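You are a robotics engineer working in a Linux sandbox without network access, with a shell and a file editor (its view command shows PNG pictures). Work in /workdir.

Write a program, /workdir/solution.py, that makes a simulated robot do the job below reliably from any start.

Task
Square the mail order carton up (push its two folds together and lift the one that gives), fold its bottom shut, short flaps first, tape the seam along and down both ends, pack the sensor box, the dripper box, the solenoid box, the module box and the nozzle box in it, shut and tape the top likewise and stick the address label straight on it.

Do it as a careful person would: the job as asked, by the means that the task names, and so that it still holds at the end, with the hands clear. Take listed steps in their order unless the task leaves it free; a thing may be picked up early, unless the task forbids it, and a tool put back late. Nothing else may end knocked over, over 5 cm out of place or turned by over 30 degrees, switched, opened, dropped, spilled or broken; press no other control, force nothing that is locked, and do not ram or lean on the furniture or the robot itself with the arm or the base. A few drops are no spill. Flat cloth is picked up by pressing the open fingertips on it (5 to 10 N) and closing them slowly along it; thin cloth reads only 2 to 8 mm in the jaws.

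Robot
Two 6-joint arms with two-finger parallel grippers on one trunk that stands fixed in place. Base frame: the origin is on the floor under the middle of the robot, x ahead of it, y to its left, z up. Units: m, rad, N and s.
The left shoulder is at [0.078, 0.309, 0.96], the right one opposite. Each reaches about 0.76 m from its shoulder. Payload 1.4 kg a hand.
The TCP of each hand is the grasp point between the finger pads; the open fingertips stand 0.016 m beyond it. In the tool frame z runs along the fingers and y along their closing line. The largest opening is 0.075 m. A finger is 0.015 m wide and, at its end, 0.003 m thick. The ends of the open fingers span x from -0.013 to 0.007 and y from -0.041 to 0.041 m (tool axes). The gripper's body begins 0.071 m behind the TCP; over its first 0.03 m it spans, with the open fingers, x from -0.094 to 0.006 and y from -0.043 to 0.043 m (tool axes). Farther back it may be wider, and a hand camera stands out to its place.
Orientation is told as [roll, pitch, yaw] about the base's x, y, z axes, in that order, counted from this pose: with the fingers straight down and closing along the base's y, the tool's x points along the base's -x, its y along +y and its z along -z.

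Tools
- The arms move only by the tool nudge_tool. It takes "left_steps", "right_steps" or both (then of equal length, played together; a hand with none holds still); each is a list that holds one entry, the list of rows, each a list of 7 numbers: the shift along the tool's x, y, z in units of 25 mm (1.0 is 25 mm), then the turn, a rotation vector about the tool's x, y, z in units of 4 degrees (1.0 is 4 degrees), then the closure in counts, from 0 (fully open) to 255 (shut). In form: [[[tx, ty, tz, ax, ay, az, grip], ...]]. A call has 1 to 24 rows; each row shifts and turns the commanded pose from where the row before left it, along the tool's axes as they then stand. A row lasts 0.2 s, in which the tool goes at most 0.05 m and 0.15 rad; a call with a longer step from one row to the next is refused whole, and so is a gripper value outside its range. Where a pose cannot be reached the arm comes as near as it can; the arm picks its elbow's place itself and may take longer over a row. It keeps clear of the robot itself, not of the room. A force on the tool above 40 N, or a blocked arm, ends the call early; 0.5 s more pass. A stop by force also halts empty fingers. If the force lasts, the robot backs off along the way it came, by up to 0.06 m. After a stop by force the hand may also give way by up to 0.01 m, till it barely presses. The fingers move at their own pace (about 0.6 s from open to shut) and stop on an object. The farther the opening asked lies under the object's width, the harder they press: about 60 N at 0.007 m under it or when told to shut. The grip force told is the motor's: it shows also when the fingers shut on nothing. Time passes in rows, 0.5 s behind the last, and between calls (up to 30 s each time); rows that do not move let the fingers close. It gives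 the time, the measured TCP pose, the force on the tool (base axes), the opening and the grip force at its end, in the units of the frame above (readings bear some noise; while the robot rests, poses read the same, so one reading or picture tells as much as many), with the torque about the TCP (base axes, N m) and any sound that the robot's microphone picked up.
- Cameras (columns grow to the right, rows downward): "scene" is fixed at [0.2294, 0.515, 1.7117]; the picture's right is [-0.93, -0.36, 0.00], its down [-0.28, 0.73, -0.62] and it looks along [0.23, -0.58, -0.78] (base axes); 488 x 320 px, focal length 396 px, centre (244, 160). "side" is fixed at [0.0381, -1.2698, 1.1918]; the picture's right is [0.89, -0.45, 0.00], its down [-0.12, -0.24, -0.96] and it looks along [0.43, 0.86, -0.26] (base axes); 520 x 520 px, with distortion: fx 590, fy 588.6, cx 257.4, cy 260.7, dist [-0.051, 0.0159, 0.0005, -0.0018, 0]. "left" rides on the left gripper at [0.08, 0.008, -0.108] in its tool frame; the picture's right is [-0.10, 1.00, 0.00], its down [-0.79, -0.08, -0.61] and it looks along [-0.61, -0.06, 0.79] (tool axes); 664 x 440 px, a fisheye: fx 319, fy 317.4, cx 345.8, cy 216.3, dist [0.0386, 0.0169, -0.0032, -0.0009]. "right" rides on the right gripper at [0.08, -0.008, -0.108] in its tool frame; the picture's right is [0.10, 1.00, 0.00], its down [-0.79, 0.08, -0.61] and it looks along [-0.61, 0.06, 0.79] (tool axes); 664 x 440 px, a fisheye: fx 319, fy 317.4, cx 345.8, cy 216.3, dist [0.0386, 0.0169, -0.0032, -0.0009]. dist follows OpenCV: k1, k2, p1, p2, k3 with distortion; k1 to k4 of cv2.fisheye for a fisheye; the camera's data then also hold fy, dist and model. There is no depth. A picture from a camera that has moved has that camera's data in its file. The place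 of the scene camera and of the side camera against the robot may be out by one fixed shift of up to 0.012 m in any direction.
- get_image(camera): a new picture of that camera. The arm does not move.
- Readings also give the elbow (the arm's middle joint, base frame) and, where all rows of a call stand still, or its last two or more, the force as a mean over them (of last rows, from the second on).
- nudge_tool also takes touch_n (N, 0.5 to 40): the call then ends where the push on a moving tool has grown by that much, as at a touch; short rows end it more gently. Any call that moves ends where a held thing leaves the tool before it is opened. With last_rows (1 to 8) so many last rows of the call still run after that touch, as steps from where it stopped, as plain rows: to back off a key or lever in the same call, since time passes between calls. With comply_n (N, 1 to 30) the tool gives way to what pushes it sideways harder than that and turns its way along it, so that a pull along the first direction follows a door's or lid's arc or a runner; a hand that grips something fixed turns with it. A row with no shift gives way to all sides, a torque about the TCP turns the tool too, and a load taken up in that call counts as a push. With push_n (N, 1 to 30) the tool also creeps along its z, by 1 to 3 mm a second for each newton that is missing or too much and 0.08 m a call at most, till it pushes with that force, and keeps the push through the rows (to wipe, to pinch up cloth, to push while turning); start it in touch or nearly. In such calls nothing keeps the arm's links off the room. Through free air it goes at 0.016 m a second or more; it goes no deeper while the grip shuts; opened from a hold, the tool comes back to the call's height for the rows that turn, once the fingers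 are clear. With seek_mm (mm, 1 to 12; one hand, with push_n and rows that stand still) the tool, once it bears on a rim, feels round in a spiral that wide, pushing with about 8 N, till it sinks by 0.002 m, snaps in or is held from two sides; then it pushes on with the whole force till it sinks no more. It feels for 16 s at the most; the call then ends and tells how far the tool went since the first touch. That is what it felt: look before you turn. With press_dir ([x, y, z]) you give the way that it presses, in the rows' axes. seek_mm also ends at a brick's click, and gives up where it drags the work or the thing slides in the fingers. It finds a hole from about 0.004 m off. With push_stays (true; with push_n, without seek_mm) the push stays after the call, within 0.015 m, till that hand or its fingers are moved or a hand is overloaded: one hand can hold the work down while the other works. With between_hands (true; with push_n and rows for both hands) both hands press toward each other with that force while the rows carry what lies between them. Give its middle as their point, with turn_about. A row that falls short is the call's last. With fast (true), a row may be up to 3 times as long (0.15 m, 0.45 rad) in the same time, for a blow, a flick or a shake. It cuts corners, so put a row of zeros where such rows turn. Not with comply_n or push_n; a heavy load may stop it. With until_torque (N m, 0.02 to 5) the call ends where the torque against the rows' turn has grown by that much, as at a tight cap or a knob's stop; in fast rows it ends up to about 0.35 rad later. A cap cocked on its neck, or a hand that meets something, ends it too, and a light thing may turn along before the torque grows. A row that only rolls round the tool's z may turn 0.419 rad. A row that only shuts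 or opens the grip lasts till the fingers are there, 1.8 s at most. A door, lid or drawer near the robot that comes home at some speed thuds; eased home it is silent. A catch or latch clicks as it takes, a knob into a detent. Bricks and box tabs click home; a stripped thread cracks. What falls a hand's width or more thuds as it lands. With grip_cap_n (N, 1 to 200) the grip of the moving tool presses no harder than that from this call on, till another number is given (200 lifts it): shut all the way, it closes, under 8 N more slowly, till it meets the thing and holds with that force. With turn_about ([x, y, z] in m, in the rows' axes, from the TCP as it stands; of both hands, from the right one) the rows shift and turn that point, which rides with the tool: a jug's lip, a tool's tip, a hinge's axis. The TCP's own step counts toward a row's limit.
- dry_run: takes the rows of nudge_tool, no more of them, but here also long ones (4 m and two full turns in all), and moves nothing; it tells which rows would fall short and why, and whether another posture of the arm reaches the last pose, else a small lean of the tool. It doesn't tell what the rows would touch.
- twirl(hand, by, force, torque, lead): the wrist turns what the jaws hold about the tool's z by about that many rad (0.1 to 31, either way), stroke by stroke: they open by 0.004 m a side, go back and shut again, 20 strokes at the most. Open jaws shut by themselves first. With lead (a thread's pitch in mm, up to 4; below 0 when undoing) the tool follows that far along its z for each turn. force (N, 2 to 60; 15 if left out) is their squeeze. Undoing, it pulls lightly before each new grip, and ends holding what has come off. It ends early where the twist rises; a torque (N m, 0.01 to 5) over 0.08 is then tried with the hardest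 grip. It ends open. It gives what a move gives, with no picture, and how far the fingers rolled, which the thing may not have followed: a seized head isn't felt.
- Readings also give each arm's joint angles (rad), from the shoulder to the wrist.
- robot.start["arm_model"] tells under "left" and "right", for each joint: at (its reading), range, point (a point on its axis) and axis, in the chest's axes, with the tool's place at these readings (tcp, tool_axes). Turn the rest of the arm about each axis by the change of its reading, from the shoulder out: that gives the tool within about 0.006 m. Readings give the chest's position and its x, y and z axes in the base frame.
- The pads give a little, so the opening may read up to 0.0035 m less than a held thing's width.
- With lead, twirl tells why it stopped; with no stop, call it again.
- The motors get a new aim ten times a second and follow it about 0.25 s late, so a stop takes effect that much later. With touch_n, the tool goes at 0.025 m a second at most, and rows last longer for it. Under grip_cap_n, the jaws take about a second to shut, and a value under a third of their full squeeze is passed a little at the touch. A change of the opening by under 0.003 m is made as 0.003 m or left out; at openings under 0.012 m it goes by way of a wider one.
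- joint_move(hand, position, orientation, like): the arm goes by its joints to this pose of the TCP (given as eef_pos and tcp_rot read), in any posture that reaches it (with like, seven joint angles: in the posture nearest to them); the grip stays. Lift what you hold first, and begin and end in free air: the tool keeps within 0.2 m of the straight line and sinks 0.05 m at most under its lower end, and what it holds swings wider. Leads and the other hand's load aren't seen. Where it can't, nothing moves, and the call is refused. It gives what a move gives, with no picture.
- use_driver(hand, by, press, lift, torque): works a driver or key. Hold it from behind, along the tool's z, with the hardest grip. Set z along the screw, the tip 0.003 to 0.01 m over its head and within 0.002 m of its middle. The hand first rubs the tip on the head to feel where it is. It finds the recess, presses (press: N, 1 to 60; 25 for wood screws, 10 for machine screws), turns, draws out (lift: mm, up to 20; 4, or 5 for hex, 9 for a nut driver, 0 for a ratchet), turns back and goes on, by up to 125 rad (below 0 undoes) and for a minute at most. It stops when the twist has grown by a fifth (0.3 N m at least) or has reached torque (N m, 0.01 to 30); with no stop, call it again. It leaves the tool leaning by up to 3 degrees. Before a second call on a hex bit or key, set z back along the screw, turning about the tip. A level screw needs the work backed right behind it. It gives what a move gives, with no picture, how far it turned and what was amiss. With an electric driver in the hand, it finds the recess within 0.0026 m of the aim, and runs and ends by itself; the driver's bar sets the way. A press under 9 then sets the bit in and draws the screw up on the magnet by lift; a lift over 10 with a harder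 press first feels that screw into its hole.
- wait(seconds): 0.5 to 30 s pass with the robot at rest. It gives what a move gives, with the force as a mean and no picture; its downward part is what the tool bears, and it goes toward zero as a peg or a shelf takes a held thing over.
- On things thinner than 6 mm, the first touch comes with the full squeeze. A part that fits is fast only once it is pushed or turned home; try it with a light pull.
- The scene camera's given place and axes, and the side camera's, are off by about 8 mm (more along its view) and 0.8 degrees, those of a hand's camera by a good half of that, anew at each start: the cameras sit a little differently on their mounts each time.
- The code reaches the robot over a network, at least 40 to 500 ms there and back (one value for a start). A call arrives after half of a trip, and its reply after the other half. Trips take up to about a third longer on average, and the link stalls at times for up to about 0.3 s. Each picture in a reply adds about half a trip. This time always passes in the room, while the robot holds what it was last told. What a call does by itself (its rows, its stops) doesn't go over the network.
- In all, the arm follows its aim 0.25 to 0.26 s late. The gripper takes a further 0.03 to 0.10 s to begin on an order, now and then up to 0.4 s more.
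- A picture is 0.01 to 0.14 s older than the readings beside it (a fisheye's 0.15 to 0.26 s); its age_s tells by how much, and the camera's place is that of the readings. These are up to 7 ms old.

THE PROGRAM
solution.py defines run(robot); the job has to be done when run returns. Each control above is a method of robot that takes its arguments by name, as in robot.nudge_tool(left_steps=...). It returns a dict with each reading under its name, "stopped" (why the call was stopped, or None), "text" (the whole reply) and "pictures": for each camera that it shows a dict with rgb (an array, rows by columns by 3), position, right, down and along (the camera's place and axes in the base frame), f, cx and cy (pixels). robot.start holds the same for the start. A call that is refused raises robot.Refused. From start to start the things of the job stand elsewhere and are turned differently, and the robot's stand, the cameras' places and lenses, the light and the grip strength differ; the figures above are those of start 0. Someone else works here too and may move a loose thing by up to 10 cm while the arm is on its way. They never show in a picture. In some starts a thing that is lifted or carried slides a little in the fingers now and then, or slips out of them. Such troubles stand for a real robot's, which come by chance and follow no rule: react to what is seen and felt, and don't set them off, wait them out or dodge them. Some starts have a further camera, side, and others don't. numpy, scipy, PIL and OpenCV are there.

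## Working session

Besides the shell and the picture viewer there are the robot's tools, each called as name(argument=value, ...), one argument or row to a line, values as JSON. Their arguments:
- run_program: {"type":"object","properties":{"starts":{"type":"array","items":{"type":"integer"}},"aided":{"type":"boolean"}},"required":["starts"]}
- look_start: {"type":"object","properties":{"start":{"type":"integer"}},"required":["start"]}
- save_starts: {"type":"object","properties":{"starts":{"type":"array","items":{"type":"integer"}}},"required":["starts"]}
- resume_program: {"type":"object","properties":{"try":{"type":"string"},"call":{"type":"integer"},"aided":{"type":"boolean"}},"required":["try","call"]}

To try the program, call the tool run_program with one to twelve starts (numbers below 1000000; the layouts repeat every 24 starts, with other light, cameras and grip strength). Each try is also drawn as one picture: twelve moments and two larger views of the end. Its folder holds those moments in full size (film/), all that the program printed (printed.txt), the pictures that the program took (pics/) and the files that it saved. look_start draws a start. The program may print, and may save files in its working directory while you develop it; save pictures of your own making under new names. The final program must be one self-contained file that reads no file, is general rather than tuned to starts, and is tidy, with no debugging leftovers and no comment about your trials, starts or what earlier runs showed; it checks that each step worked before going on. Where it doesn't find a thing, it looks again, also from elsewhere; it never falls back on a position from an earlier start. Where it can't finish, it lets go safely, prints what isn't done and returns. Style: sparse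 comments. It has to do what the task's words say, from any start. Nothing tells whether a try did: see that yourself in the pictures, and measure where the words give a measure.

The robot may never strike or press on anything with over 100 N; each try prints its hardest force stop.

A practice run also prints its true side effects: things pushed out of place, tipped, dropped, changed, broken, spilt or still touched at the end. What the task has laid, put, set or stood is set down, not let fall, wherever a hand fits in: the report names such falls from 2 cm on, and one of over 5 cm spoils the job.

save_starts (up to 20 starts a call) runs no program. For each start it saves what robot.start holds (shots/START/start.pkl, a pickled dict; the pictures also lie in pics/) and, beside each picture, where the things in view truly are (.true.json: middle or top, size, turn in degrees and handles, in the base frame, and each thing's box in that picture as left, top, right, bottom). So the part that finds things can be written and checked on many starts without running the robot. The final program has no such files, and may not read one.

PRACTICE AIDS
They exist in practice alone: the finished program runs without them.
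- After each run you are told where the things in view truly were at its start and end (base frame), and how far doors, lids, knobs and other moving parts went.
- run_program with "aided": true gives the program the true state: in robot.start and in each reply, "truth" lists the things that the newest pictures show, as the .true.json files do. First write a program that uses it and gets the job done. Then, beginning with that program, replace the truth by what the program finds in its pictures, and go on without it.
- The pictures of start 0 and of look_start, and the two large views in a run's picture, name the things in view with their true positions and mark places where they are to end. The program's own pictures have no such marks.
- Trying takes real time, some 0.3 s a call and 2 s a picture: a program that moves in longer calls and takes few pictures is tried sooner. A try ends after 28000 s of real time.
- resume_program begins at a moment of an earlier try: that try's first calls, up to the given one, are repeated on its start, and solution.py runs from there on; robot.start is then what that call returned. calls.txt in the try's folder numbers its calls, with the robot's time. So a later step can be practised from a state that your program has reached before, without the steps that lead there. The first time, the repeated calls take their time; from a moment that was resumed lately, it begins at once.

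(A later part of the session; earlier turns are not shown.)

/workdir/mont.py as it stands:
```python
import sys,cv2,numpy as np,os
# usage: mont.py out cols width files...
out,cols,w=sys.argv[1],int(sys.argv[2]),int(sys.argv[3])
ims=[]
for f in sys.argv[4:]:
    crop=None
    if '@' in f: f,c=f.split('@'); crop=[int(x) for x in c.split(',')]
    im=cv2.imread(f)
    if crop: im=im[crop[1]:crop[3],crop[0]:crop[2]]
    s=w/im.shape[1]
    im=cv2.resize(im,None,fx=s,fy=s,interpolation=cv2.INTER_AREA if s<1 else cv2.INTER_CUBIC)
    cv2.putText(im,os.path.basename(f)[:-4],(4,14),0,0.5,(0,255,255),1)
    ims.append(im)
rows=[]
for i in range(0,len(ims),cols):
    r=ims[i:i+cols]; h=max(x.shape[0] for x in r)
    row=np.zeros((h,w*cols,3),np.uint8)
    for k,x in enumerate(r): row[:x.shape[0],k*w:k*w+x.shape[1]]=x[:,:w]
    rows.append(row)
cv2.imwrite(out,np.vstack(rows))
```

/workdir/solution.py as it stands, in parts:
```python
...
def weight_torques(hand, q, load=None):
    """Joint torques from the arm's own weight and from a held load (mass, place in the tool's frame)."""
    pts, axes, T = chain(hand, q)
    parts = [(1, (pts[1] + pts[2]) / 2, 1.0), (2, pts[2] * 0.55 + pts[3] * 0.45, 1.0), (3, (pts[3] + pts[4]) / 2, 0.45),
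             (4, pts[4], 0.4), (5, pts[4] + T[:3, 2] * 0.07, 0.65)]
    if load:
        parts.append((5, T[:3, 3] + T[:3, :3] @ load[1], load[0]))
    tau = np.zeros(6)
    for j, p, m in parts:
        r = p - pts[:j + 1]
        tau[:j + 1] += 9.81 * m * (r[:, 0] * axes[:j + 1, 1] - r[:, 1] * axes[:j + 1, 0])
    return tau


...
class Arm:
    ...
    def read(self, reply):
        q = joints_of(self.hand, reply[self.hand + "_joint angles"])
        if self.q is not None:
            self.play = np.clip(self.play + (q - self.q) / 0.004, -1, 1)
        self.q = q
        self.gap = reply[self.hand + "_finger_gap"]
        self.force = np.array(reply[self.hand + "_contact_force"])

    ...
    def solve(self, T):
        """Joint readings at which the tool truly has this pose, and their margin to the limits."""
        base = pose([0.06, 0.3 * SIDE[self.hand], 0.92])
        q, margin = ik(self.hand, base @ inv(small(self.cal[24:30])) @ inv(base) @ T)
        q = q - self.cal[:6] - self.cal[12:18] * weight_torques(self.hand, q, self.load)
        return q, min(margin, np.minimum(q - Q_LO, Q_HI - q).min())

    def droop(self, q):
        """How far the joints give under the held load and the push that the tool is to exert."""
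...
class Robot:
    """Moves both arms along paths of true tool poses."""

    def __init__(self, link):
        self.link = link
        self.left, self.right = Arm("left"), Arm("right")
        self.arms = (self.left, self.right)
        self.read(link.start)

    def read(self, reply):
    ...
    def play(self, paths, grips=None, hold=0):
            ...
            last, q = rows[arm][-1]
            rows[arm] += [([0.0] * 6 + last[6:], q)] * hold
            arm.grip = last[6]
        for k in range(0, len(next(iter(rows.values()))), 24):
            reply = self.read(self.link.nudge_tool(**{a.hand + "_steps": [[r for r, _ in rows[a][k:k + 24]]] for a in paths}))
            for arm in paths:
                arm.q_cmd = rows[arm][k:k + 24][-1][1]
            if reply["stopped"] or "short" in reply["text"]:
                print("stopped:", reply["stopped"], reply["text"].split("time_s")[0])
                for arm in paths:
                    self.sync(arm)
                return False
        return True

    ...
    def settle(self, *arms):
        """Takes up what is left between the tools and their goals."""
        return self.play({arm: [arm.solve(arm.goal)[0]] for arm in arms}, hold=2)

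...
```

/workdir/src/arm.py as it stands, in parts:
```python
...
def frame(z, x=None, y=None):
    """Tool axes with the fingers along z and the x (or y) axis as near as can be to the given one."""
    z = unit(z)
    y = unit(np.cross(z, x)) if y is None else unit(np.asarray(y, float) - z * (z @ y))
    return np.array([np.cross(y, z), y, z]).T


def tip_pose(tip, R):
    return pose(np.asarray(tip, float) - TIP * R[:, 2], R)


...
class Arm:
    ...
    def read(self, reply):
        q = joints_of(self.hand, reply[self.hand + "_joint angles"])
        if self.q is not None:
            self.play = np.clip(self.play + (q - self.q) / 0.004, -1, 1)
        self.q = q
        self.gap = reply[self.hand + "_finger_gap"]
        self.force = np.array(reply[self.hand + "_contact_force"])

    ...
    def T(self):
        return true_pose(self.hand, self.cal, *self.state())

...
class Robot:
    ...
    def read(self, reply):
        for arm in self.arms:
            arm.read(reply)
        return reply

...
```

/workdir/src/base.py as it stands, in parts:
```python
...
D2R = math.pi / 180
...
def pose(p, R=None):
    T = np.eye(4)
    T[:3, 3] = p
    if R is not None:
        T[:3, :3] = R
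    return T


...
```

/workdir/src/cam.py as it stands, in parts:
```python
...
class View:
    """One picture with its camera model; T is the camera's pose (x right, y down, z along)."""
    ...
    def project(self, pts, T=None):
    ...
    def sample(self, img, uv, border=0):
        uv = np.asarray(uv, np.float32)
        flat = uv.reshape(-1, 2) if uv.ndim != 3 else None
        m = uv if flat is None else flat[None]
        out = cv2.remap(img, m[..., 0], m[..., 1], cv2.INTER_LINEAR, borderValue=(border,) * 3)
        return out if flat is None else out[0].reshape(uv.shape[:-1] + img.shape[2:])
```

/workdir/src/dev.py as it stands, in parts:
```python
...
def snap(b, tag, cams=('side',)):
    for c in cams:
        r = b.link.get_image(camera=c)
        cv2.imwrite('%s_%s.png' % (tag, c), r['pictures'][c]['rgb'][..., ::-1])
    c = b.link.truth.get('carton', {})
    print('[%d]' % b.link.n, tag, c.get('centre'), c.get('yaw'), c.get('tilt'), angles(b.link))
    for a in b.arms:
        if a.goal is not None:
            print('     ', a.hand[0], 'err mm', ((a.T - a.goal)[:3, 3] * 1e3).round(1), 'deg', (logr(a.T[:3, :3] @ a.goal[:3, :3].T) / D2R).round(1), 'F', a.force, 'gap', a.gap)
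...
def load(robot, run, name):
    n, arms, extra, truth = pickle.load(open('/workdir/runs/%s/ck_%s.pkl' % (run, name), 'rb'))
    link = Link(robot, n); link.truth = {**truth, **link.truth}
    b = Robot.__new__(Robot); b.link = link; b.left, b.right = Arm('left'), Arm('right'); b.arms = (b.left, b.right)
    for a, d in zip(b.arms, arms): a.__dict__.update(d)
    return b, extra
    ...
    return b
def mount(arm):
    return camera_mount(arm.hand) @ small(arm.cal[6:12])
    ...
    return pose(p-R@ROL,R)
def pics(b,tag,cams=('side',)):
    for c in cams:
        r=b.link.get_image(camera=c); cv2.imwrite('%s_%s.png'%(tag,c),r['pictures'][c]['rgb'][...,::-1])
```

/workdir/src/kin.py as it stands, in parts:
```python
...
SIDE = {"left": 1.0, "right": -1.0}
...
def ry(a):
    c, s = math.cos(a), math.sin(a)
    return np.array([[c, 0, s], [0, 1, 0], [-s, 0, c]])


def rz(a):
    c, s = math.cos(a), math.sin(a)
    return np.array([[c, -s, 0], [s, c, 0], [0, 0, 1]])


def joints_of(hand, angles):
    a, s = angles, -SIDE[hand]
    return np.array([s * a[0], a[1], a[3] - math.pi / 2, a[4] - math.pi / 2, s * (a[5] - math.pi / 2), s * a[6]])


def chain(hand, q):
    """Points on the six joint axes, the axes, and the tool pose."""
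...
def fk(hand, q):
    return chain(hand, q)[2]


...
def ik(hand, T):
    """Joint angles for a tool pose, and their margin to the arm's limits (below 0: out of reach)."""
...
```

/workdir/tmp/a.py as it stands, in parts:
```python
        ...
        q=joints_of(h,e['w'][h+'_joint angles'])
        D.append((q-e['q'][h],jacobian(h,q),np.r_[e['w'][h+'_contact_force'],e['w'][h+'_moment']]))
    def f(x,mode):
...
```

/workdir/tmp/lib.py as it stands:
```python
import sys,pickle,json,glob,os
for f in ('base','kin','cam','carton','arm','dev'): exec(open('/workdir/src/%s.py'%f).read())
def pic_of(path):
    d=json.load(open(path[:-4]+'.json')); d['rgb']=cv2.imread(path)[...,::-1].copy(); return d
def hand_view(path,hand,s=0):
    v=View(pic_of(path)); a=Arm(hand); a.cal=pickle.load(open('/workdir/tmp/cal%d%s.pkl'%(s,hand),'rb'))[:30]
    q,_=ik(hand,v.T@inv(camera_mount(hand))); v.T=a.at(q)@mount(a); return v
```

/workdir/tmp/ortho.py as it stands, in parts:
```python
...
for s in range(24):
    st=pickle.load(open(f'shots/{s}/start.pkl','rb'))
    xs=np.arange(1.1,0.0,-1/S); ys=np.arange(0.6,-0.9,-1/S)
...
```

View /workdir/tmp/m.png

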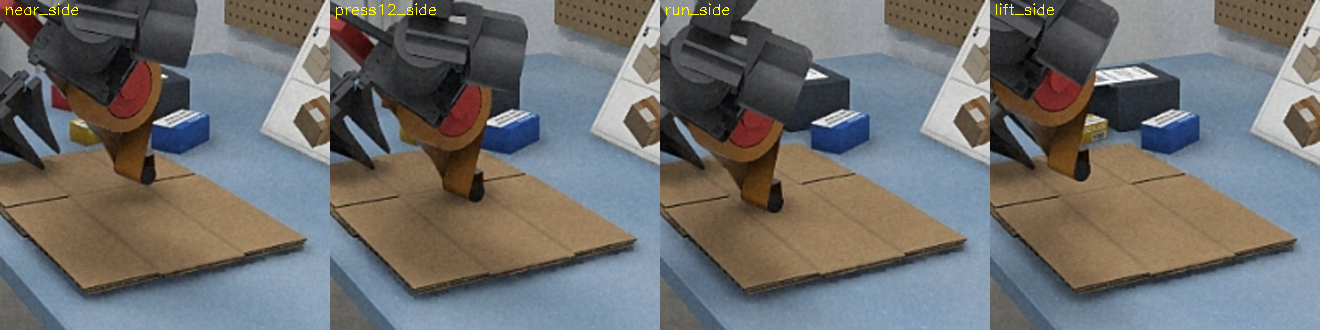

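```bash
cd /workdir
cat > tmp/kc.py <<'EOF'
exec(open('/workdir/tmp/lib.py').read())
lay=[]
for s in range(24):
    t=json.load(open(f'shots/{s}/pics/000_scene.true.json'))['things'][0]; lay.append((t['centre'][0],t['centre'][1],t['yaw']+90))
print(np.array(lay).T.round(2))
def clamp(side,half,alpha,phi,cam_in,off=(0,0)):
    d=np.array([math.cos(phi),0,-math.sin(phi)]); n=np.array([0,-side,0.])
    z=n*math.cos(alpha)+d*math.sin(alpha)
    R=frame(z,x=n if cam_in else -n)
    return tip_pose([off[0],side*half,off[1]],R)
for hand in ('left','right'):
  sd=SIDE[hand]
  for cam_in in (1,0):
    for al in (25,35,45,55):
      row=[]
      for ph in (-15,0,15,30):
        H=clamp(sd,0.1235,al*D2R,ph*D2R,cam_in,(-0.0,0.01))
        m0=[ik(hand,pose([x,y,0.8285],rz(w*D2R))@H)[1]/D2R for x,y,w in lay]
        e=[min(ik(hand,pose([x,y,z],ry(a*D2R))@H)[1]/D2R for a,z in ((0,0.86),(30,0.92),(60,0.92),(90,0.9))) for x,y in ((0.42,-0.12),(0.46,-0.12),(0.46,-0.2))]
        row.append('%4d %4d | %4d %4d %4d'%(min(m0),np.median(m0),*e))
      print(hand,cam_in,al,' || '.join(row))
EOF
python3 tmp/kc.py
```

```text
[[  0.53   0.48   0.5    0.53   0.46   0.58   0.46   0.4    0.37   0.5    0.53   0.46   0.47   0.48   0.53   0.48   0.48   0.48   0.47   0.41   0.48   0.5    0.5    0.37]
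 [ -0.2   -0.2   -0.17  -0.24  -0.24   0.03  -0.13  -0.12  -0.13  -0.16  -0.22  -0.1   -0.06  -0.1   -0.2   -0.14  -0.04  -0.2   -0.14  -0.22  -0.22  -0.22  -0.27  -0.18]
 [  0.     5.     8.     0.    18.   176.    31.    15.    10.   -26.     8.    -3.    13.     0.     0.     0.     0.     0.    13.    -3.     1.     8.     7.    18.  ]]
left 1 25 -194   -9 |  -18  -11  -12 || -193    0 |   -7   -5  -20 || -191   12 |  -11   -7  -26 || -187    8 |  -12   -8  -32
left 1 35 -204  -16 |  -26  -18  -10 || -202   -4 |  -12   -4  -12 || -199    9 |   -2    0  -15 || -193    9 |   -2    0  -17
left 1 45 -211  -20 |  -33  -25  -15 || -210   -6 |  -17   -9   -8 || -205   10 |    0    2   -9 || -197    9 |    0    2   -9
left 1 55 -216  -24 |  -38  -30  -20 || -215   -8 |  -20  -12   -7 || -209    9 |    1    3   -6 || -199    8 |    0  -10  -10
left 0 25 -215  -18 |  -32  -24  -13 || -214   -8 |  -19  -11   -2 || -209    4 |   -2    4   11 || -201   20 |   17   19   21
left 0 35 -219  -21 |  -36  -28  -16 || -217   -8 |  -21  -13   -3 || -211    7 |    0    6   14 || -202   25 |   23    3   -4
left 0 45 -220  -21 |  -37  -30  -18 || -218   -6 |  -20  -13   -1 || -211   14 |    3    9    0 || -200   35 |    5  -13  -26
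left 0 55 -218  -20 |  -37  -30  -17 || -216   -1 |  -17  -11    0 || -209   21 |    9   -2  -18 || -196   41 |  -15  -29  -45
right 1 25 -235  -84 |  -71  -51  -84 || -234  -64 |   -6    1  -45 || -232   -5 |   -2   -8  -29 || -229    7 |  -12  -21  -47
right 1 35 -242  -61 |  -52  -40  -64 || -241   -5 |  -13   -5   -6 || -238    6 |    2   -4  -23 || -233   14 |  -11  -21  -43
right 1 45 -247  -44 |  -51  -40  -48 || -246   -8 |  -20  -11   -4 || -241   11 |    4   -2  -18 || -234   20 |  -12  -24  -40
right 1 55 -250  -41 |  -55  -44  -45 || -248   -8 |  -28  -18  -11 || -243   19 |    5   -2  -15 || -233   27 |  -13  -29  -38
right 0 25 -249  -67 |  -84  -64  -58 || -248  -31 |  -26  -16  -58 || -243  -22 |  -18  -16  -49 || -237  -42 |  -24  -44  -57
right 0 35 -250  -66 |  -67  -54  -78 || -248  -16 |  -34  -23  -23 || -243  -22 |   -3  -10  -31 || -234  -32 |  -21  -40  -46
right 0 45 -248  -57 |  -68  -55  -61 || -246  -22 |  -43  -30  -23 || -240   -1 |    0   -7  -23 || -230   -5 |  -21  -37  -42
right 0 55 -244  -54 |  -70  -58  -59 || -241  -25 |  -50  -36  -30 || -234    2 |   -8   -6  -18 || -223    7 |  -22  -35  -39
```

```bash
cd /workdir && cat > tmp/kc.py <<'EOF'
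exec(open('/workdir/tmp/lib.py').read())
def clamp(side,half,alpha,phi,cam_in):
    d=np.array([math.cos(phi),0,-math.sin(phi)]); n=np.array([0,-side,0.])
    z=n*math.cos(alpha)+d*math.sin(alpha)
    return tip_pose([0,side*half,0],frame(z,x=n if cam_in else -n))
PH=range(-15,136,15)
print(' '*26,' '.join('%7d'%p for p in PH))
for half in (0.1235,0.0885):
 for c in ((0.40,-0.1,0.88),(0.46,-0.1,0.88),(0.52,-0.1,0.88),(0.40,-0.2,0.88),(0.46,-0.2,0.88),(0.52,-0.2,0.84)):
  for hand in ('left','right'):
   for cam_in in (1,0):
    if half<0.1 and (cam_in==0 or c[1]<-0.15): continue
    row=[]
    for ph in PH:
        m,a=max((ik(hand,pose(c)@clamp(SIDE[hand],half,al*D2R,ph*D2R,cam_in))[1]/D2R,al) for al in range(10,56 if cam_in else 41,5))
        row.append('%4d/%2d'%(m,a))
    print(c,hand[0],cam_in,'  ',' '.join(row))
EOF
python3 tmp/kc.py
```

```text
                               -15       0      15      30      45      60      75      90     105     120     135
(0.4, -0.1, 0.88) l 1      -8/10   -1/10    5/10   15/35   10/35    6/40    3/45    2/50    3/55    5/55    6/40
(0.4, -0.1, 0.88) l 0     -26/10  -17/10   -1/40   21/40   29/40   40/40   51/40   44/40   37/40   27/35   19/30
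(0.4, -0.1, 0.88) r 1     -48/10   -6/20   19/40   26/45   32/45   42/50   45/50   32/55   15/55    0/35  -11/20
(0.4, -0.1, 0.88) r 0     -25/10  -12/15   12/30   13/35   17/40   17/40   17/40   18/40   10/40   -7/40  -25/25
(0.46, -0.1, 0.88) l 1       2/10    9/10   17/10   17/35   12/40    8/40    6/45    5/50    6/55    7/45    4/30
(0.46, -0.1, 0.88) l 0     -14/10   -5/10    8/40   33/40   41/40   53/40   49/40   42/40   32/35   22/30   12/20
(0.46, -0.1, 0.88) r 1     -35/35    1/20   22/40   35/50   39/50   42/50   42/50   27/55    6/50  -11/30  -24/15
(0.46, -0.1, 0.88) r 0     -43/10  -12/20   16/30   21/40   19/40   19/40   19/40   20/40    0/40  -24/30  -44/40
(0.52, -0.1, 0.88) l 1      13/10   18/10   23/35   18/35   14/40   11/40    9/45    8/50    9/50    5/35    0/25
(0.52, -0.1, 0.88) l 0      -3/10    5/10   17/40   40/40   48/40   52/40   47/40   35/35   21/25   11/15    6/10
(0.52, -0.1, 0.88) r 1     -20/30    9/30   29/45   36/50   39/50   40/50   40/50   17/55  -11/40  -31/55  -41/50
(0.52, -0.1, 0.88) r 0     -34/30    0/15   23/35   22/40   21/40   20/40   20/40   13/40  -22/40  -33/40  -46/30
(0.4, -0.2, 0.88) l 1       1/10    5/10   12/55    9/35    1/40   -5/45  -10/50  -12/55  -12/55  -10/55   -5/55
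(0.4, -0.2, 0.88) l 0     -13/10   -7/10   11/40   33/40   45/40   54/40   60/40   50/40   41/40   30/35   19/30
(0.4, -0.2, 0.88) r 1     -50/10  -10/40   19/55   26/55   35/55   43/55   35/55   18/55    3/55  -13/55  -27/20
(0.4, -0.2, 0.88) r 0     -28/10   -8/35   -8/20  -18/15  -23/40  -16/40  -10/40   -3/40   -6/40  -22/40  -43/30
(0.46, -0.2, 0.88) l 1      10/10   15/10   18/50   11/35    4/40   -2/45   -6/50   -7/55   -7/55   -7/50  -11/40
(0.46, -0.2, 0.88) l 0      -4/10    2/10   18/40   39/40   56/40   64/40   56/40   44/35   32/30   23/25   16/10
(0.46, -0.2, 0.88) r 1     -44/55    2/35   24/55   30/55   37/55   43/55   32/55   12/55   -7/55  -36/30  -44/10
(0.46, -0.2, 0.88) r 0     -40/10  -14/35    0/40  -10/40  -11/40   -8/40   -4/40    0/40  -18/40  -42/40  -49/40
(0.52, -0.2, 0.84) l 1      18/10   23/10   20/35   12/40    6/40    0/45   -2/55   -4/55   -4/50   -8/40  -15/35
(0.52, -0.2, 0.84) l 0       2/10    8/10   19/40   38/40   54/40   61/40   49/35   33/25   24/20   17/15   14/10
(0.52, -0.2, 0.84) r 1     -31/50    6/35   28/55   32/55   38/55   44/55   32/55    7/55  -21/55  -33/45  -44/35
(0.52, -0.2, 0.84) r 0     -47/40   -6/30    9/40    0/40   -3/40   -2/40    0/40   -1/40  -27/40  -40/35  -55/20
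(0.4, -0.1, 0.88) l 1      -5/10    0/10    6/10   13/35    6/35    1/40   -2/45   -3/55   -2/55    0/55    2/50
(0.4, -0.1, 0.88) r 1     -46/30   -5/15   15/35   26/40   30/45   38/45   40/45   37/45   20/40    5/30   -6/20
(0.46, -0.1, 0.88) l 1       5/10   11/10   17/10   14/35    9/40    4/45    1/50    0/55    1/55    2/50    0/40
(0.46, -0.1, 0.88) r 1     -29/25    3/20   22/35   35/45   37/45   38/45   38/45   31/50   11/40   -5/25  -17/15
(0.52, -0.1, 0.88) l 1      16/10   22/10   21/35   16/40   11/40    7/45    4/50    3/55    3/50    0/35   -8/25
(0.52, -0.1, 0.88) r 1     -15/25   11/25   28/40   33/45   35/45   36/45   36/45   22/50   -2/35  -25/20  -38/10
```

```bash
cd /workdir && cat > tmp/body.py <<'EOF'
exec(open('/workdir/tmp/lib.py').read())
# grid overlays in the tool's x-z plane for two start pictures
tiles=[]
for s,hand in ((0,'right'),(0,'left'),(13,'right')):
    st=pickle.load(open(f'shots/{s}/start.pkl','rb'))
    if 'side' not in st['pictures']: continue
    v=View(st['pictures']['side']); q=joints_of(hand,st[hand+'_joint angles']); T=fk(hand,q); pts=chain(hand,q)[0]
    S=1400; u=np.arange(0.36,-0.16,-1/S); w=np.arange(-0.40,0.04,1/S)
    U,W=np.meshgrid(u,w); P=np.stack([U,0*U,W],-1)@T[:3,:3].T+T[:3,3]
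    im=v.sample(v.rgb,v.project(P))[...,::-1].copy(); im=(255*(im/255.)**0.6).astype(np.uint8)
    for a in np.arange(-0.15,0.36,0.05):
        x=int((0.36-a)*S); cv2.line(im,(x,0),(x,im.shape[0]),(0,255,0),1); cv2.putText(im,'%d'%round(a*1000),(x+2,12),0,0.4,(0,0,255),1)
    for a in np.arange(-0.35,0.04,0.05):
        y=int((a+0.40)*S); cv2.line(im,(0,y),(im.shape[1],y),(0,255,0),1); cv2.putText(im,'%d'%round(a*1000),(2,y-2),0,0.4,(0,0,255),1)
    for p in pts[1:]:
        l=(p-T[:3,3])@T[:3,:3]; cv2.circle(im,(int((0.36-l[0])*S),int((l[2]+0.4)*S)),4,(0,0,255),-1)
    print(s,hand,(v.T[:3,3]-T[:3,3])@T[:3,:3]); tiles.append(im)
cv2.imwrite('tmp/m.png',np.hstack([tiles[0],tiles[-1]]))
EOF
python3 tmp/body.py; python3 mont.py tmp/m2.png 3 440 runs/012_start0/film/05*.png runs/010_start0/film/08*.png runs/010_start0/film/11*.png; python3 -c "
import cv2;print(cv2.imread('/workdir/runs/010_start0/film.png').shape); import glob; print(cv2.imread(glob.glob('/workdir/runs/010_start0/film/11*')[0]).shape)"
```

```text
0 right [ 0.298 -1.044 -0.222]
0 left [ 0.272 -1.7   -0.208]
13 right [ 0.387 -0.509 -0.208]
(1000, 1280, 3)
(400, 640, 3)
```

View /workdir/tmp/m.png

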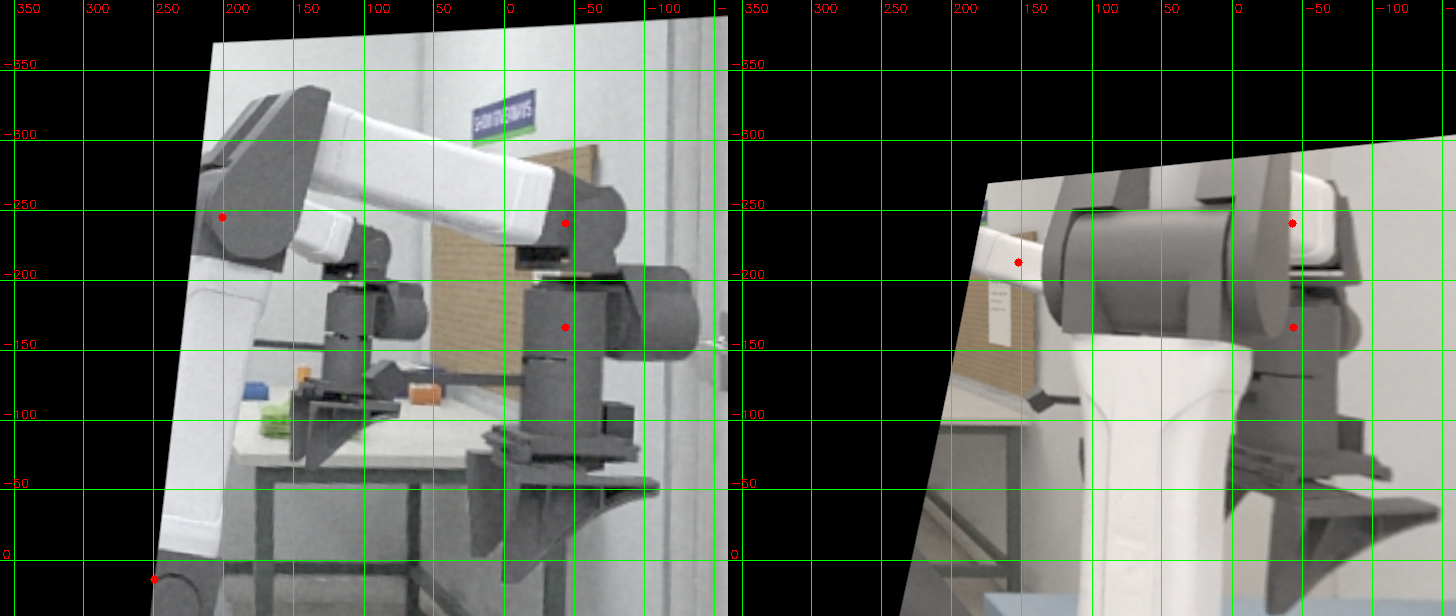

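View /workdir/tmp/m2.png

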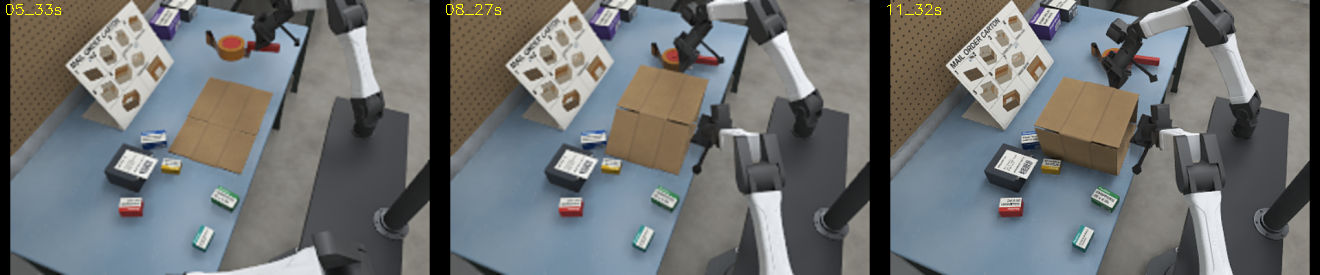

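```bash
cd /workdir && cp -r src tmp/src_old && cat > src/base.py <<'EOF'
import itertools
import math

import cv2
import numpy as np
from scipy.optimize import least_squares
from scipy.spatial.transform import Rotation as Rot

D2R = math.pi / 180
EX, EY, EZ = np.eye(3)
DOWN = np.diag([-1.0, 1.0, -1.0])


class Failed(Exception):
    pass


def norm(v):
    return np.linalg.norm(v, axis=-1)


def unit(v):
    v = np.asarray(v, float)
    return v / norm(v)[..., None]


def rotv(v):
    return cv2.Rodrigues(np.asarray(v, float))[0]


def logr(R):
    return Rot.from_matrix(R).as_rotvec()


def turn(axis, angle):
    angle = np.asarray(angle, float)
    R = np.zeros(angle.shape + (3, 3))
    i, j = (axis + 1) % 3, (axis + 2) % 3
    R[..., axis, axis] = 1
    R[..., i, i] = R[..., j, j] = np.cos(angle)
    R[..., j, i] = np.sin(angle)
    R[..., i, j] = -R[..., j, i]
    return R


def rx(a):
    return turn(0, a)


def ry(a):
    return turn(1, a)


def rz(a):
    return turn(2, a)


def pose(p, R=np.eye(3)):
    p = np.asarray(p, float)
    T = np.zeros(np.broadcast_shapes(p.shape[:-1], R.shape[:-2]) + (4, 4))
    T[..., :3, :3], T[..., :3, 3], T[..., 3, 3] = R, p, 1
    return T


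def inv(T):
    R = np.swapaxes(T[..., :3, :3], -1, -2)
    return pose(-(R @ T[..., :3, 3:])[..., 0], R)


def apply(T, p):
    return np.asarray(p, float) @ T[:3, :3].T + T[:3, 3]


def small(x):
    return pose(x[:3], rotv(x[3:6]))


def between(A, B, t):
    return pose(A[:3, 3] + (B[:3, 3] - A[:3, 3]) * t, A[:3, :3] @ rotv(logr(A[:3, :3].T @ B[:3, :3]) * t))


def apart(A, B):
    return norm(A[:3, 3] - B[:3, 3]), norm(logr(A[:3, :3].T @ B[:3, :3]))


def wrap(a, period=2 * math.pi):
    return (a + period / 2) % period - period / 2


def grid(*axes):
    return np.array(list(itertools.product(*axes)), float).T
EOF
cat > src/kin.py <<'EOF'


# ---------------------------------------------------------------- kinematics
SIDE = {"left": 1.0, "right": -1.0}
UPPER, FORE, FORE_UP, WRIST, HAND, HAND_OFF, TIP = 0.264, 0.245, 0.06, 0.074, 0.1663, 0.044, 0.016
Q_LO = np.array([-2.5, -1.536, -1.30, -3.107, -1.536, -2.059])
Q_HI = np.array([2.5, 2.059, 1.484, -0.035, 1.536, 2.059])


def joints_of(hand, angles):
    a, s = angles, -SIDE[hand]
    return np.array([s * a[0], a[1], a[3] - math.pi / 2, a[4] - math.pi / 2, s * (a[5] - math.pi / 2), s * a[6]])


def chain(hand, q):
    """Points on the six joint axes, the axes, and the tool pose."""
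    R0 = rz(q[..., 0])
    R1 = R0 @ ry(q[..., 1])
    R2 = R1 @ ry(q[..., 2])
    R3 = R2 @ ry(q[..., 3])
    R = R3 @ rx(-q[..., 4]) @ rz(-q[..., 5]) @ DOWN
    p0 = np.array([0.06, 0.3 * SIDE[hand], 0.96]) + 0 * R0[..., 0]
    p1 = p0 + 0.02 * R0[..., 0]
    p2 = p1 + UPPER * R1[..., 2]
    p3 = p2 + FORE * R2[..., 0] + FORE_UP * R2[..., 2]
    p4 = p3 - WRIST * R3[..., 2]
    n = R0[..., 1]
    return (np.stack([p0, p1, p2, p3, p4, p4], -2), np.stack([R0[..., 2], n, n, n, -R3[..., 0], R[..., 2]], -2),
            pose(p4 + HAND * R[..., 2] + HAND_OFF * R[..., 0], R))


def fk(hand, q):
    return chain(hand, q)[2]


def ik(hand, T):
    """Joint angles for a tool pose, and how much farther the arm could stretch."""
    R = T[..., :3, :3]
    w = T[..., :3, 3] - HAND * R[..., 2] - HAND_OFF * R[..., 0] - [0.06, 0.3 * SIDE[hand], 0.96]
    q0 = np.arctan2(w[..., 1], w[..., 0])
    M = rz(-q0) @ R @ DOWN
    tilt = wrap(np.arctan2(M[..., 0, 2], M[..., 2, 2]) + 1) - 1
    q4 = np.arcsin(np.clip(M[..., 1, 2], -1, 1))
    q5 = -np.arctan2(M[..., 1, 0], M[..., 1, 1])
    r = np.hypot(w[..., 0], w[..., 1]) - 0.02 + WRIST * np.sin(tilt)
    z = w[..., 2] + WRIST * np.cos(tilt)
    fore, d = math.hypot(FORE, FORE_UP), np.hypot(r, z)
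    bend = np.arccos(np.clip((d * d - UPPER ** 2 - fore ** 2) / (2 * UPPER * fore), -1, 1))
    q1 = np.arctan2(r, z) - np.arctan2(fore * np.sin(bend), UPPER + fore * np.cos(bend))
    q2 = bend - math.atan2(FORE, FORE_UP)
    return np.stack([q0, q1, q2, tilt - q1 - q2, q4, q5], -1), UPPER + fore - d


def frame(z, x=None, y=None):
    """Tool axes with the fingers along z and the x (or y) axis as near as can be to the given one."""
    z = unit(z)
    y = unit(np.cross(z, x if y is None else np.cross(y, z)))
    z = z + 0 * y
    return np.stack([np.cross(y, z), y, z], -1)


def aimed(heading, lean, roll=0.0):
    """Tool axes that lean from straight down toward a heading, rolled from the camera's being underneath."""
    return rz(heading) @ ry(-np.asarray(lean, float)) @ DOWN @ rz(roll)


def tip_pose(tip, R):
    return pose(np.asarray(tip, float) - TIP * R[..., 2], R)
EOF
cat > src/arm.py <<'EOF'


# ---------------------------------------------------------------- arms
LAG = np.array([0.007, 0.020, 0.020, 0.020, 0.021, 0.016])
STIFF = np.array([80.0, 80.0, 80.0, 10.0, 10.0, 10.0])
# calibration: joint zeros, camera mount, sag per N m, gear play, arm mount
CAL_MEAN = np.r_[np.zeros(12), 0, 0.0004, 0.0004, 0.008, 0.012, 0, -0.003, -0.001, -0.0006, -0.0013, -0.0017, -0.0015,
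                 0, 0, -0.003, -0.002, -0.015, 0]
CAL_SIGMA = np.r_[0.008, 0.02, 0.025, 0.05, 0.035, 0.06, [0.003] * 3, [0.005] * 3, 1e-4, 0.0008, 0.001, 0.002, 0.003,
                  1e-4, [0.0007] * 6, [0.012] * 2, 0.005, 0.004, 0.008, 0.002]
# spheres (x, y, z, radius) that fill a finger, counted from its pad, and the rest of the hand
FINGER = np.array([[0, 0.002, 0.012, 0.004], [-0.003, 0.003, -0.002, 0.007], [-0.008, 0.006, -0.02, 0.011],
                   [-0.014, 0.008, -0.037, 0.014], [-0.009, 0.011, -0.055, 0.014], [-0.036, 0.008, -0.052, 0.015],
                   [-0.06, 0.006, -0.058, 0.012], [-0.084, 0.004, -0.061, 0.010]])
PALM = np.array([[x, y, -0.083, 0.02] for x in (-0.012, -0.044, -0.076) for y in (-0.026, 0.026)]
                + [[-0.044, 0, z, 0.033] for z in (-0.11, -0.14, -0.172)]
                + [[0.01, 0, -0.13, 0.01], [0.045, 0, -0.128, 0.01], [0.088, 0, -0.122, 0.02]])


def camera_mount(hand):
    s = SIDE[hand]
    along = unit([-0.609, -0.0595 * s, 0.791])
    return pose([0.0797, 0.0083 * s, -0.108], frame(along, x=[-0.0975 * s, 0.9952, 0.0005]))


def load_torques(points, axes, at, force):
    return (np.cross(axes, at[..., None, :] - points) * force).sum(-1)


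def weight_torques(hand, q, load=None):
    """Joint torques from the arm's own weight and from a held load (mass, place in the tool's frame)."""
    pts, axes, T = chain(hand, q)
    p1, p2, p3, p4 = np.moveaxis(pts, -2, 0)[1:5]
    parts = [(1, (p1 + p2) / 2, 1.0), (2, p2 * 0.55 + p3 * 0.45, 1.0), (3, (p3 + p4) / 2, 0.45), (4, p4, 0.4),
             (5, p4 + T[..., :3, 2] * 0.07, 0.65)]
    if load:
        parts.append((5, T[..., :3, 3] + T[..., :3, :3] @ load[1], load[0]))
    return sum(load_torques(pts, axes, p, -9.81 * m * EZ) * (np.arange(6) <= j) for j, p, m in parts)


def arm_mount(hand, cal):
    base = pose([0.06, 0.3 * SIDE[hand], 0.92])
    return base @ small(cal[24:30]) @ inv(base)


def true_pose(hand, cal, q, tau, play):
    return arm_mount(hand, cal) @ fk(hand, q + cal[:6] + cal[12:18] * tau + cal[18:24] * play)


class Arm:
    def __init__(self, hand):
        self.hand, self.side = hand, SIDE[hand]
        self.base = np.array([0.06, 0.3 * self.side, 0.96])
        self.cal = CAL_MEAN.copy()
        self.grip, self.gap = 0.0, 0.075
        self.load = self.push = self.held = None
        self.point = TIP * EZ
        self.q = self.q_cmd = self.goal = None
        self.play, self.lead = np.zeros(6), np.zeros(6)
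        self.force = np.zeros(3)

    def read(self, reply):
        q = joints_of(self.hand, reply[self.hand + "_joint angles"])
        if self.q is not None:
            self.play = np.clip(self.play + (q - self.q) / 0.004, -1, 1)
        self.q = q
        self.gap = reply[self.hand + "_finger_gap"]
        self.force = np.array(reply[self.hand + "_contact_force"])

    def state(self):
        return self.q, weight_torques(self.hand, self.q, self.load) + self.push_torques(self.q), self.play

    def push_torques(self, q):
        if self.push is None:
            return 0.0
        pts, axes, T = chain(self.hand, q)
        return load_torques(pts, axes, T[..., :3, 3] + T[..., :3, :3] @ self.point, -self.push)

    def at(self, q):
        return true_pose(self.hand, self.cal, q, weight_torques(self.hand, q, self.load), 0.0)

    @property
    def T(self):
        return true_pose(self.hand, self.cal, *self.state())

    @property
    def tip(self):
        return apply(self.T, TIP * EZ)

    @property
    def mount(self):
        return camera_mount(self.hand) @ small(self.cal[6:12])

    def heading(self, p):
        return math.atan2(p[1] - self.base[1], p[0] - self.base[0])

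    def solve(self, T):
        """Joint readings at which the tool truly has this pose, and their margin to the limits."""
        q, stretch = ik(self.hand, inv(arm_mount(self.hand, self.cal)) @ T)
        q = q - self.cal[:6] - self.cal[12:18] * (weight_torques(self.hand, q, self.load) + self.push_torques(q))
        return q, np.minimum(np.minimum(q - Q_LO, Q_HI - q).min(-1), 8 * (stretch - 0.004))

    def body(self, q, gap=None):
        """Centres and radii of spheres that fill the arm and what it holds; the fingertips come first."""
        pts, axes, T = chain(self.hand, q + self.cal[:6])
        finger = FINGER + [0, (self.gap if gap is None else gap) / 2, 0, 0]
        local = [np.stack([finger, finger * [1, -1, 1, 1]], 1).reshape(-1, 4), PALM]
        local = np.vstack(local + ([] if self.held is None else [self.held]))
        p1, p2, p3, p4 = np.moveaxis(pts, -2, 0)[1:5]
        knee = p2 + FORE_UP * unit(np.cross(p3 - p2, axes[..., 1, :]))
        links = [(p4 - 0.062 * axes[..., 4, :], 0.042), (p3, 0.046), (p2, 0.056), (knee, 0.046)]
        links += [(p3 + (knee - p3) * t, 0.032) for t in (0.2, 0.4, 0.6, 0.8)]
        links += [(p1 + (p2 - p1) * t, 0.045) for t in (0.25, 0.5, 0.75)]
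        centres = np.concatenate([local[:, :3] @ np.swapaxes(T[..., :3, :3], -1, -2) + T[..., None, :3, 3],
                                  np.stack([p for p, _ in links], -2)], -2)
        return apply(arm_mount(self.hand, self.cal), centres), np.r_[local[:, 3], [r for _, r in links]]

    def commands(self, qs):
        """Motor aims that lead the wanted joint path by the friction's lag and by the give under load and push."""
        qs = np.array(qs)
        give = (weight_torques(self.hand, qs, self.load) - weight_torques(self.hand, qs) + self.push_torques(qs)) / STIFF
        leads, here = [], self.q
        for q in qs:
            moves = np.abs(q - here) > 0.003
            self.lead = np.where(moves, np.sign(q - here) * LAG, self.lead)
            here = np.where(moves, q, here)
            leads.append(self.lead)
        return np.clip(qs + leads - give, Q_LO + 0.005, Q_HI - 0.005)


def box_distance(points, boxes):
    """Signed distance from points to the nearest of the boxes, given as pairs of pose and half sizes."""
    best = np.full(points.shape[:-1], 1.0)
    for T, half in boxes:
        d = np.abs((points - T[:3, 3]) @ T[:3, :3]) - half
        best = np.minimum(best, norm(np.maximum(d, 0)) + np.minimum(d.max(-1), 0))
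    return best


class Robot:
    """Moves both arms along paths of true tool poses."""

    def __init__(self, link):
        self.link = link
        self.left, self.right = Arm("left"), Arm("right")
        self.arms = (self.left, self.right)
        self.rng = np.random.default_rng(0)
        self.read(link.start)

    def other(self, arm):
        return self.right if arm is self.left else self.left

    def read(self, reply):
        for arm in self.arms:
            arm.read(reply)
        return reply

    def sync(self, arm):
        T = fk(arm.hand, np.clip(arm.q, Q_LO + 0.01, Q_HI - 0.01))
        angles = Rot.from_matrix(T[:3, :3] @ DOWN).as_euler("xyz")
        self.read(self.link.joint_move(hand=arm.hand, position=T[:3, 3].tolist(), orientation=angles.tolist()))
        arm.q_cmd, arm.goal = ik(arm.hand, T)[0], arm.T

    def play(self, paths, hold=1, grips=None):
        """Plays joint paths of equal length, one entry a row; tells whether the robot got through."""
        aims = {arm: np.vstack([arm.q_cmd, arm.commands(qs)]) for arm, qs in paths.items()}
        count = len(next(iter(aims.values())))
        parts = np.ones(count - 1)
        for arm, qs in aims.items():
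            T = fk(arm.hand, qs)
            D = inv(T[:-1]) @ T[1:]
            parts = np.maximum(parts, np.ceil(np.maximum(norm(D[:, :3, 3]) / 0.044, norm(logr(D[:, :3, :3])) / 0.13)))
        at = np.r_[np.concatenate([i + np.arange(n) / n for i, n in enumerate(parts)]), [count - 1] * (hold + 1)]
        rows = {}
        for arm, qs in aims.items():
            aims[arm] = np.array([np.interp(at, np.arange(count), joint) for joint in qs.T]).T
            T = fk(arm.hand, aims[arm])
            D = inv(T[:-1]) @ T[1:]
            if grips and arm in grips:
                arm.grip = float(np.clip(255 * (1 - grips[arm] / 0.075), 0, 255))
            rows[arm] = np.c_[D[:, :3, 3] / 0.025, logr(D[:, :3, :3]) / (4 * D2R), np.full(len(D), arm.grip)]
        for k in range(0, len(at) - 1, 24):
            reply = self.read(self.link.nudge_tool(**{a.hand + "_steps": [rows[a][k:k + 24].tolist()] for a in rows}))
            for arm in rows:
                arm.q_cmd = aims[arm][k + 1:k + 25][-1]
            if reply["stopped"] or "short" in reply["text"]:
                print("stopped:", reply["text"].split("time_s")[0].strip())
                for arm in rows:
                    self.sync(arm)
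                return False
        return True

    def follow(self, ways, speed=0.12, hold=1, grips=None):
        """Moves through tool poses on straight lines; two hands go through their lists in step."""
        ways = {arm: [arm.goal, *np.reshape(w, (-1, 4, 4))] for arm, w in ways.items()}
        poses = {arm: [] for arm in ways}
        for i in range(1, max(len(w) for w in ways.values())):
            legs = {arm: (w[min(i, len(w)) - 1], w[min(i, len(w) - 1)]) for arm, w in ways.items()}
            n = max(1, *(math.ceil(max(d, a / 4) / speed / 0.2 - 0.1) for d, a in (apart(*g) for g in legs.values())))
            for arm, (A, B) in legs.items():
                poses[arm] += [between(A, B, (k + 1) / n) for k in range(n)]
        paths = {}
        for arm, w in poses.items():
            paths[arm], margin = arm.solve(np.array(w))
            if margin.min() < -0.2:
                raise Failed("a pose is out of the %s arm's reach" % arm.hand)
            if margin.min() < 0: print('   reach', arm.hand, margin.min().round(2), paths[arm][margin.argmin()])  #dev
        for arm, w in ways.items():
            arm.goal = w[-1]
        return self.play(paths, hold, grips)

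    def settle(self, *arms, hold=2):
        """Takes up what is left between the tools and their goals."""
        return self.play({arm: [arm.solve(arm.goal)[0]] for arm in arms}, hold)

    def jaws(self, gaps, **options):
        for arm, gap in gaps.items():
            arm.grip = float(np.clip(255 * (1 - gap / 0.075), 0, 255))
        self.read(self.link.nudge_tool(**{a.hand + "_steps": [[[0.0] * 6 + [a.grip]] * 2] for a in gaps}, **options))

    def clearance(self, arm, q, avoid, touch=(), gap=None, partner=True):
        """Room between the arm and the boxes to avoid, those that its fingertips may touch, and the other arm."""
        centres, radii = arm.body(q, gap)
        room = (box_distance(centres, avoid) - radii).min(-1)
        room = np.minimum(room, (box_distance(centres[..., 4:, :], touch) - radii[4:]).min(-1) + 0.006)
        if partner is not False:
            other = self.other(arm)
            far, size = other.body(other.q if partner is True else partner)
            d = (centres ** 2).sum(-1)[..., None] + (far ** 2).sum(-1) - 2 * centres @ far.T
            room = np.minimum(room, (np.sqrt(np.maximum(d, 0)) - size - radii[:, None]).min((-1, -2)) - 0.01)
        return room

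    def rate(self, arm, options, avoid, touch=(), gap=None, partner=True, keep=600, cost=0.0):
        """Scores rows of tool poses by their worst joint margin and room; 1 is ample, below 0 won't do."""
        q, margin = arm.solve(options)
        score = np.minimum(margin.min(-1) / 0.2, 1)
        best = np.argsort(cost - score)[:keep]
        best = best[score[best] > -0.5]
        room = np.full(len(score), -9.0)
        room[best] = self.clearance(arm, q[best], avoid, touch, gap, partner).min(-1) / 0.015
        return np.where(score > -0.5, np.minimum(score, room), score - 9)

    def choose(self, arm, options, avoid, touch=(), gap=None, partner=True, cost=0.0, what="a move"):
        score = self.rate(arm, options, avoid, touch, gap, partner, cost=cost)
        k = np.argmax(score - cost - 10 * (score < -0.3))
        if score[k] < 0.6: print('   tight', what, arm.hand, score[k].round(2), arm.solve(options[k])[1].min().round(2))  #dev
        if score[k] < -0.3:
            raise Failed("the %s arm has no posture for %s" % (arm.hand, what))
        return k

    def route(self, arm, end, avoid, gap):
        """Joint waypoints to the end that keep clear of things."""
        ends = np.array([arm.q, end])
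        own = self.clearance(arm, ends, avoid, gap=gap)

        def worst(a, b):
            qs = a + (b - a) * np.linspace(0, 1, 3 + int(np.abs(b - a).max() / 0.05))[:, None]
            near = np.abs(qs[:, None] - ends).max(-1)
            need = np.minimum(0.025, (np.minimum(own, 0.025) - 0.003 + 0.05 * near).min(-1))
            return (self.clearance(arm, qs, avoid, gap=gap) - need).min()

        if worst(*ends) >= 0:
            return [end]
        sides = []
        for q in ends:
            T = arm.at(q)
            shifts = [-T[:3, 2] * back + EZ * up for back in (0, 0.04, 0.09, 0.15) for up in (0, 0.05, 0.11, 0.18)]
            near, margin = arm.solve(pose(shifts) @ T)
            spread = self.rng.normal(size=(70, 6)) * [0.3, 0.4, 0.4, 0.4, 0.3, 0.3] + [0, -0.3, 0, 0, 0, 0]
            near = np.clip(np.vstack([near[margin > 0.03], q + spread]), Q_LO + 0.12, Q_HI - 0.12)
            near = near[self.clearance(arm, near, avoid, gap=gap) > 0.025]
            near = near[np.argsort(np.abs(near - q).max(-1))]
            sides.append([q] + list(itertools.islice((v for v in near if worst(q, v) >= 0), 16)))
        pairs = sorted(itertools.product(*sides), key=lambda p: np.abs(np.diff([ends[0], *p, end], axis=0)).max(-1).sum())
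        for a, b in pairs[1:]:
            if worst(a, b) >= 0:
                return [a, b, end]
        raise Failed("the %s arm finds no free way" % arm.hand)

    def go(self, arm, T, avoid, gap=None, pace=0.13, hold=1):
        """Moves to a tool pose by the joints, round whatever is in the way."""
        end = np.clip(arm.solve(T)[0], Q_LO + 0.02, Q_HI - 0.02)
        path = [arm.q]
        for q in self.route(arm, end, avoid, max(arm.gap, gap or 0)):
            n = math.ceil(np.abs(q - path[-1]).max() / pace)
            path += list(np.linspace(path[-1], q, n + 1)[1:])
        arm.goal = T
        return self.play({arm: path[1:] or [end]}, hold, None if gap is None else {arm: gap})
EOF
python3 - <<'EOF'
s=open('/workdir/src/dev.py').read()
s=s[:s.index('def mount(arm)')]
s+='''
def pics(b,tag,cams=('side',)):
    for c in cams:
        r=b.link.get_image(camera=c); cv2.imwrite('%s_%s.png'%(tag,c),r['pictures'][c]['rgb'][...,::-1])
'''
open('/workdir/src/dev.py','w').write(s)
EOF
sed -i 's/@mount(a)/@a.mount/' tmp/lib.py
cat > tmp/t.py <<'EOF'
exec(open('/workdir/tmp/lib.py').read())
old={}
for f in ('base','kin','cam','carton','arm'): exec(open('/workdir/tmp/src_old/%s.py'%f).read(),old)
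q=np.array([0.3,0.5,0.2,-1.0,0.4,0.7])
print(abs(fk('left',q)-old['fk']('left',q)).max(), ik('left',fk('left',np.array([q,q]))), weight_torques('left',q,(0.4,np.ones(3)*.1))-old['weight_torques']('left',q,(0.4,np.ones(3)*.1)), abs(camera_mount('right')-old['camera_mount']('right')).max())
a=Arm('left'); a.q=q; a.push=np.array([1,2,3.]); o=old['Arm']('left'); o.push=a.push; print(a.push_torques(q)/STIFF,o.droop(q))
print(a.body(np.array([q,q]))[0].shape)
EOF
python3 tmp/t.py
```

```text
0.0 (array([[ 0.3,  0.5,  0.2, -1. ,  0.4,  0.7],
       [ 0.3,  0.5,  0.2, -1. ,  0.4,  0.7]]), array([0.144, 0.144])) [0. 0. 0. 0. 0. 0.] 1.1102230246251565e-16
[-0.009  0.017  0.017  0.052  0.018 -0.009] [-0.009  0.017  0.017  0.052  0.018 -0.009]
(2, 39, 3)
```

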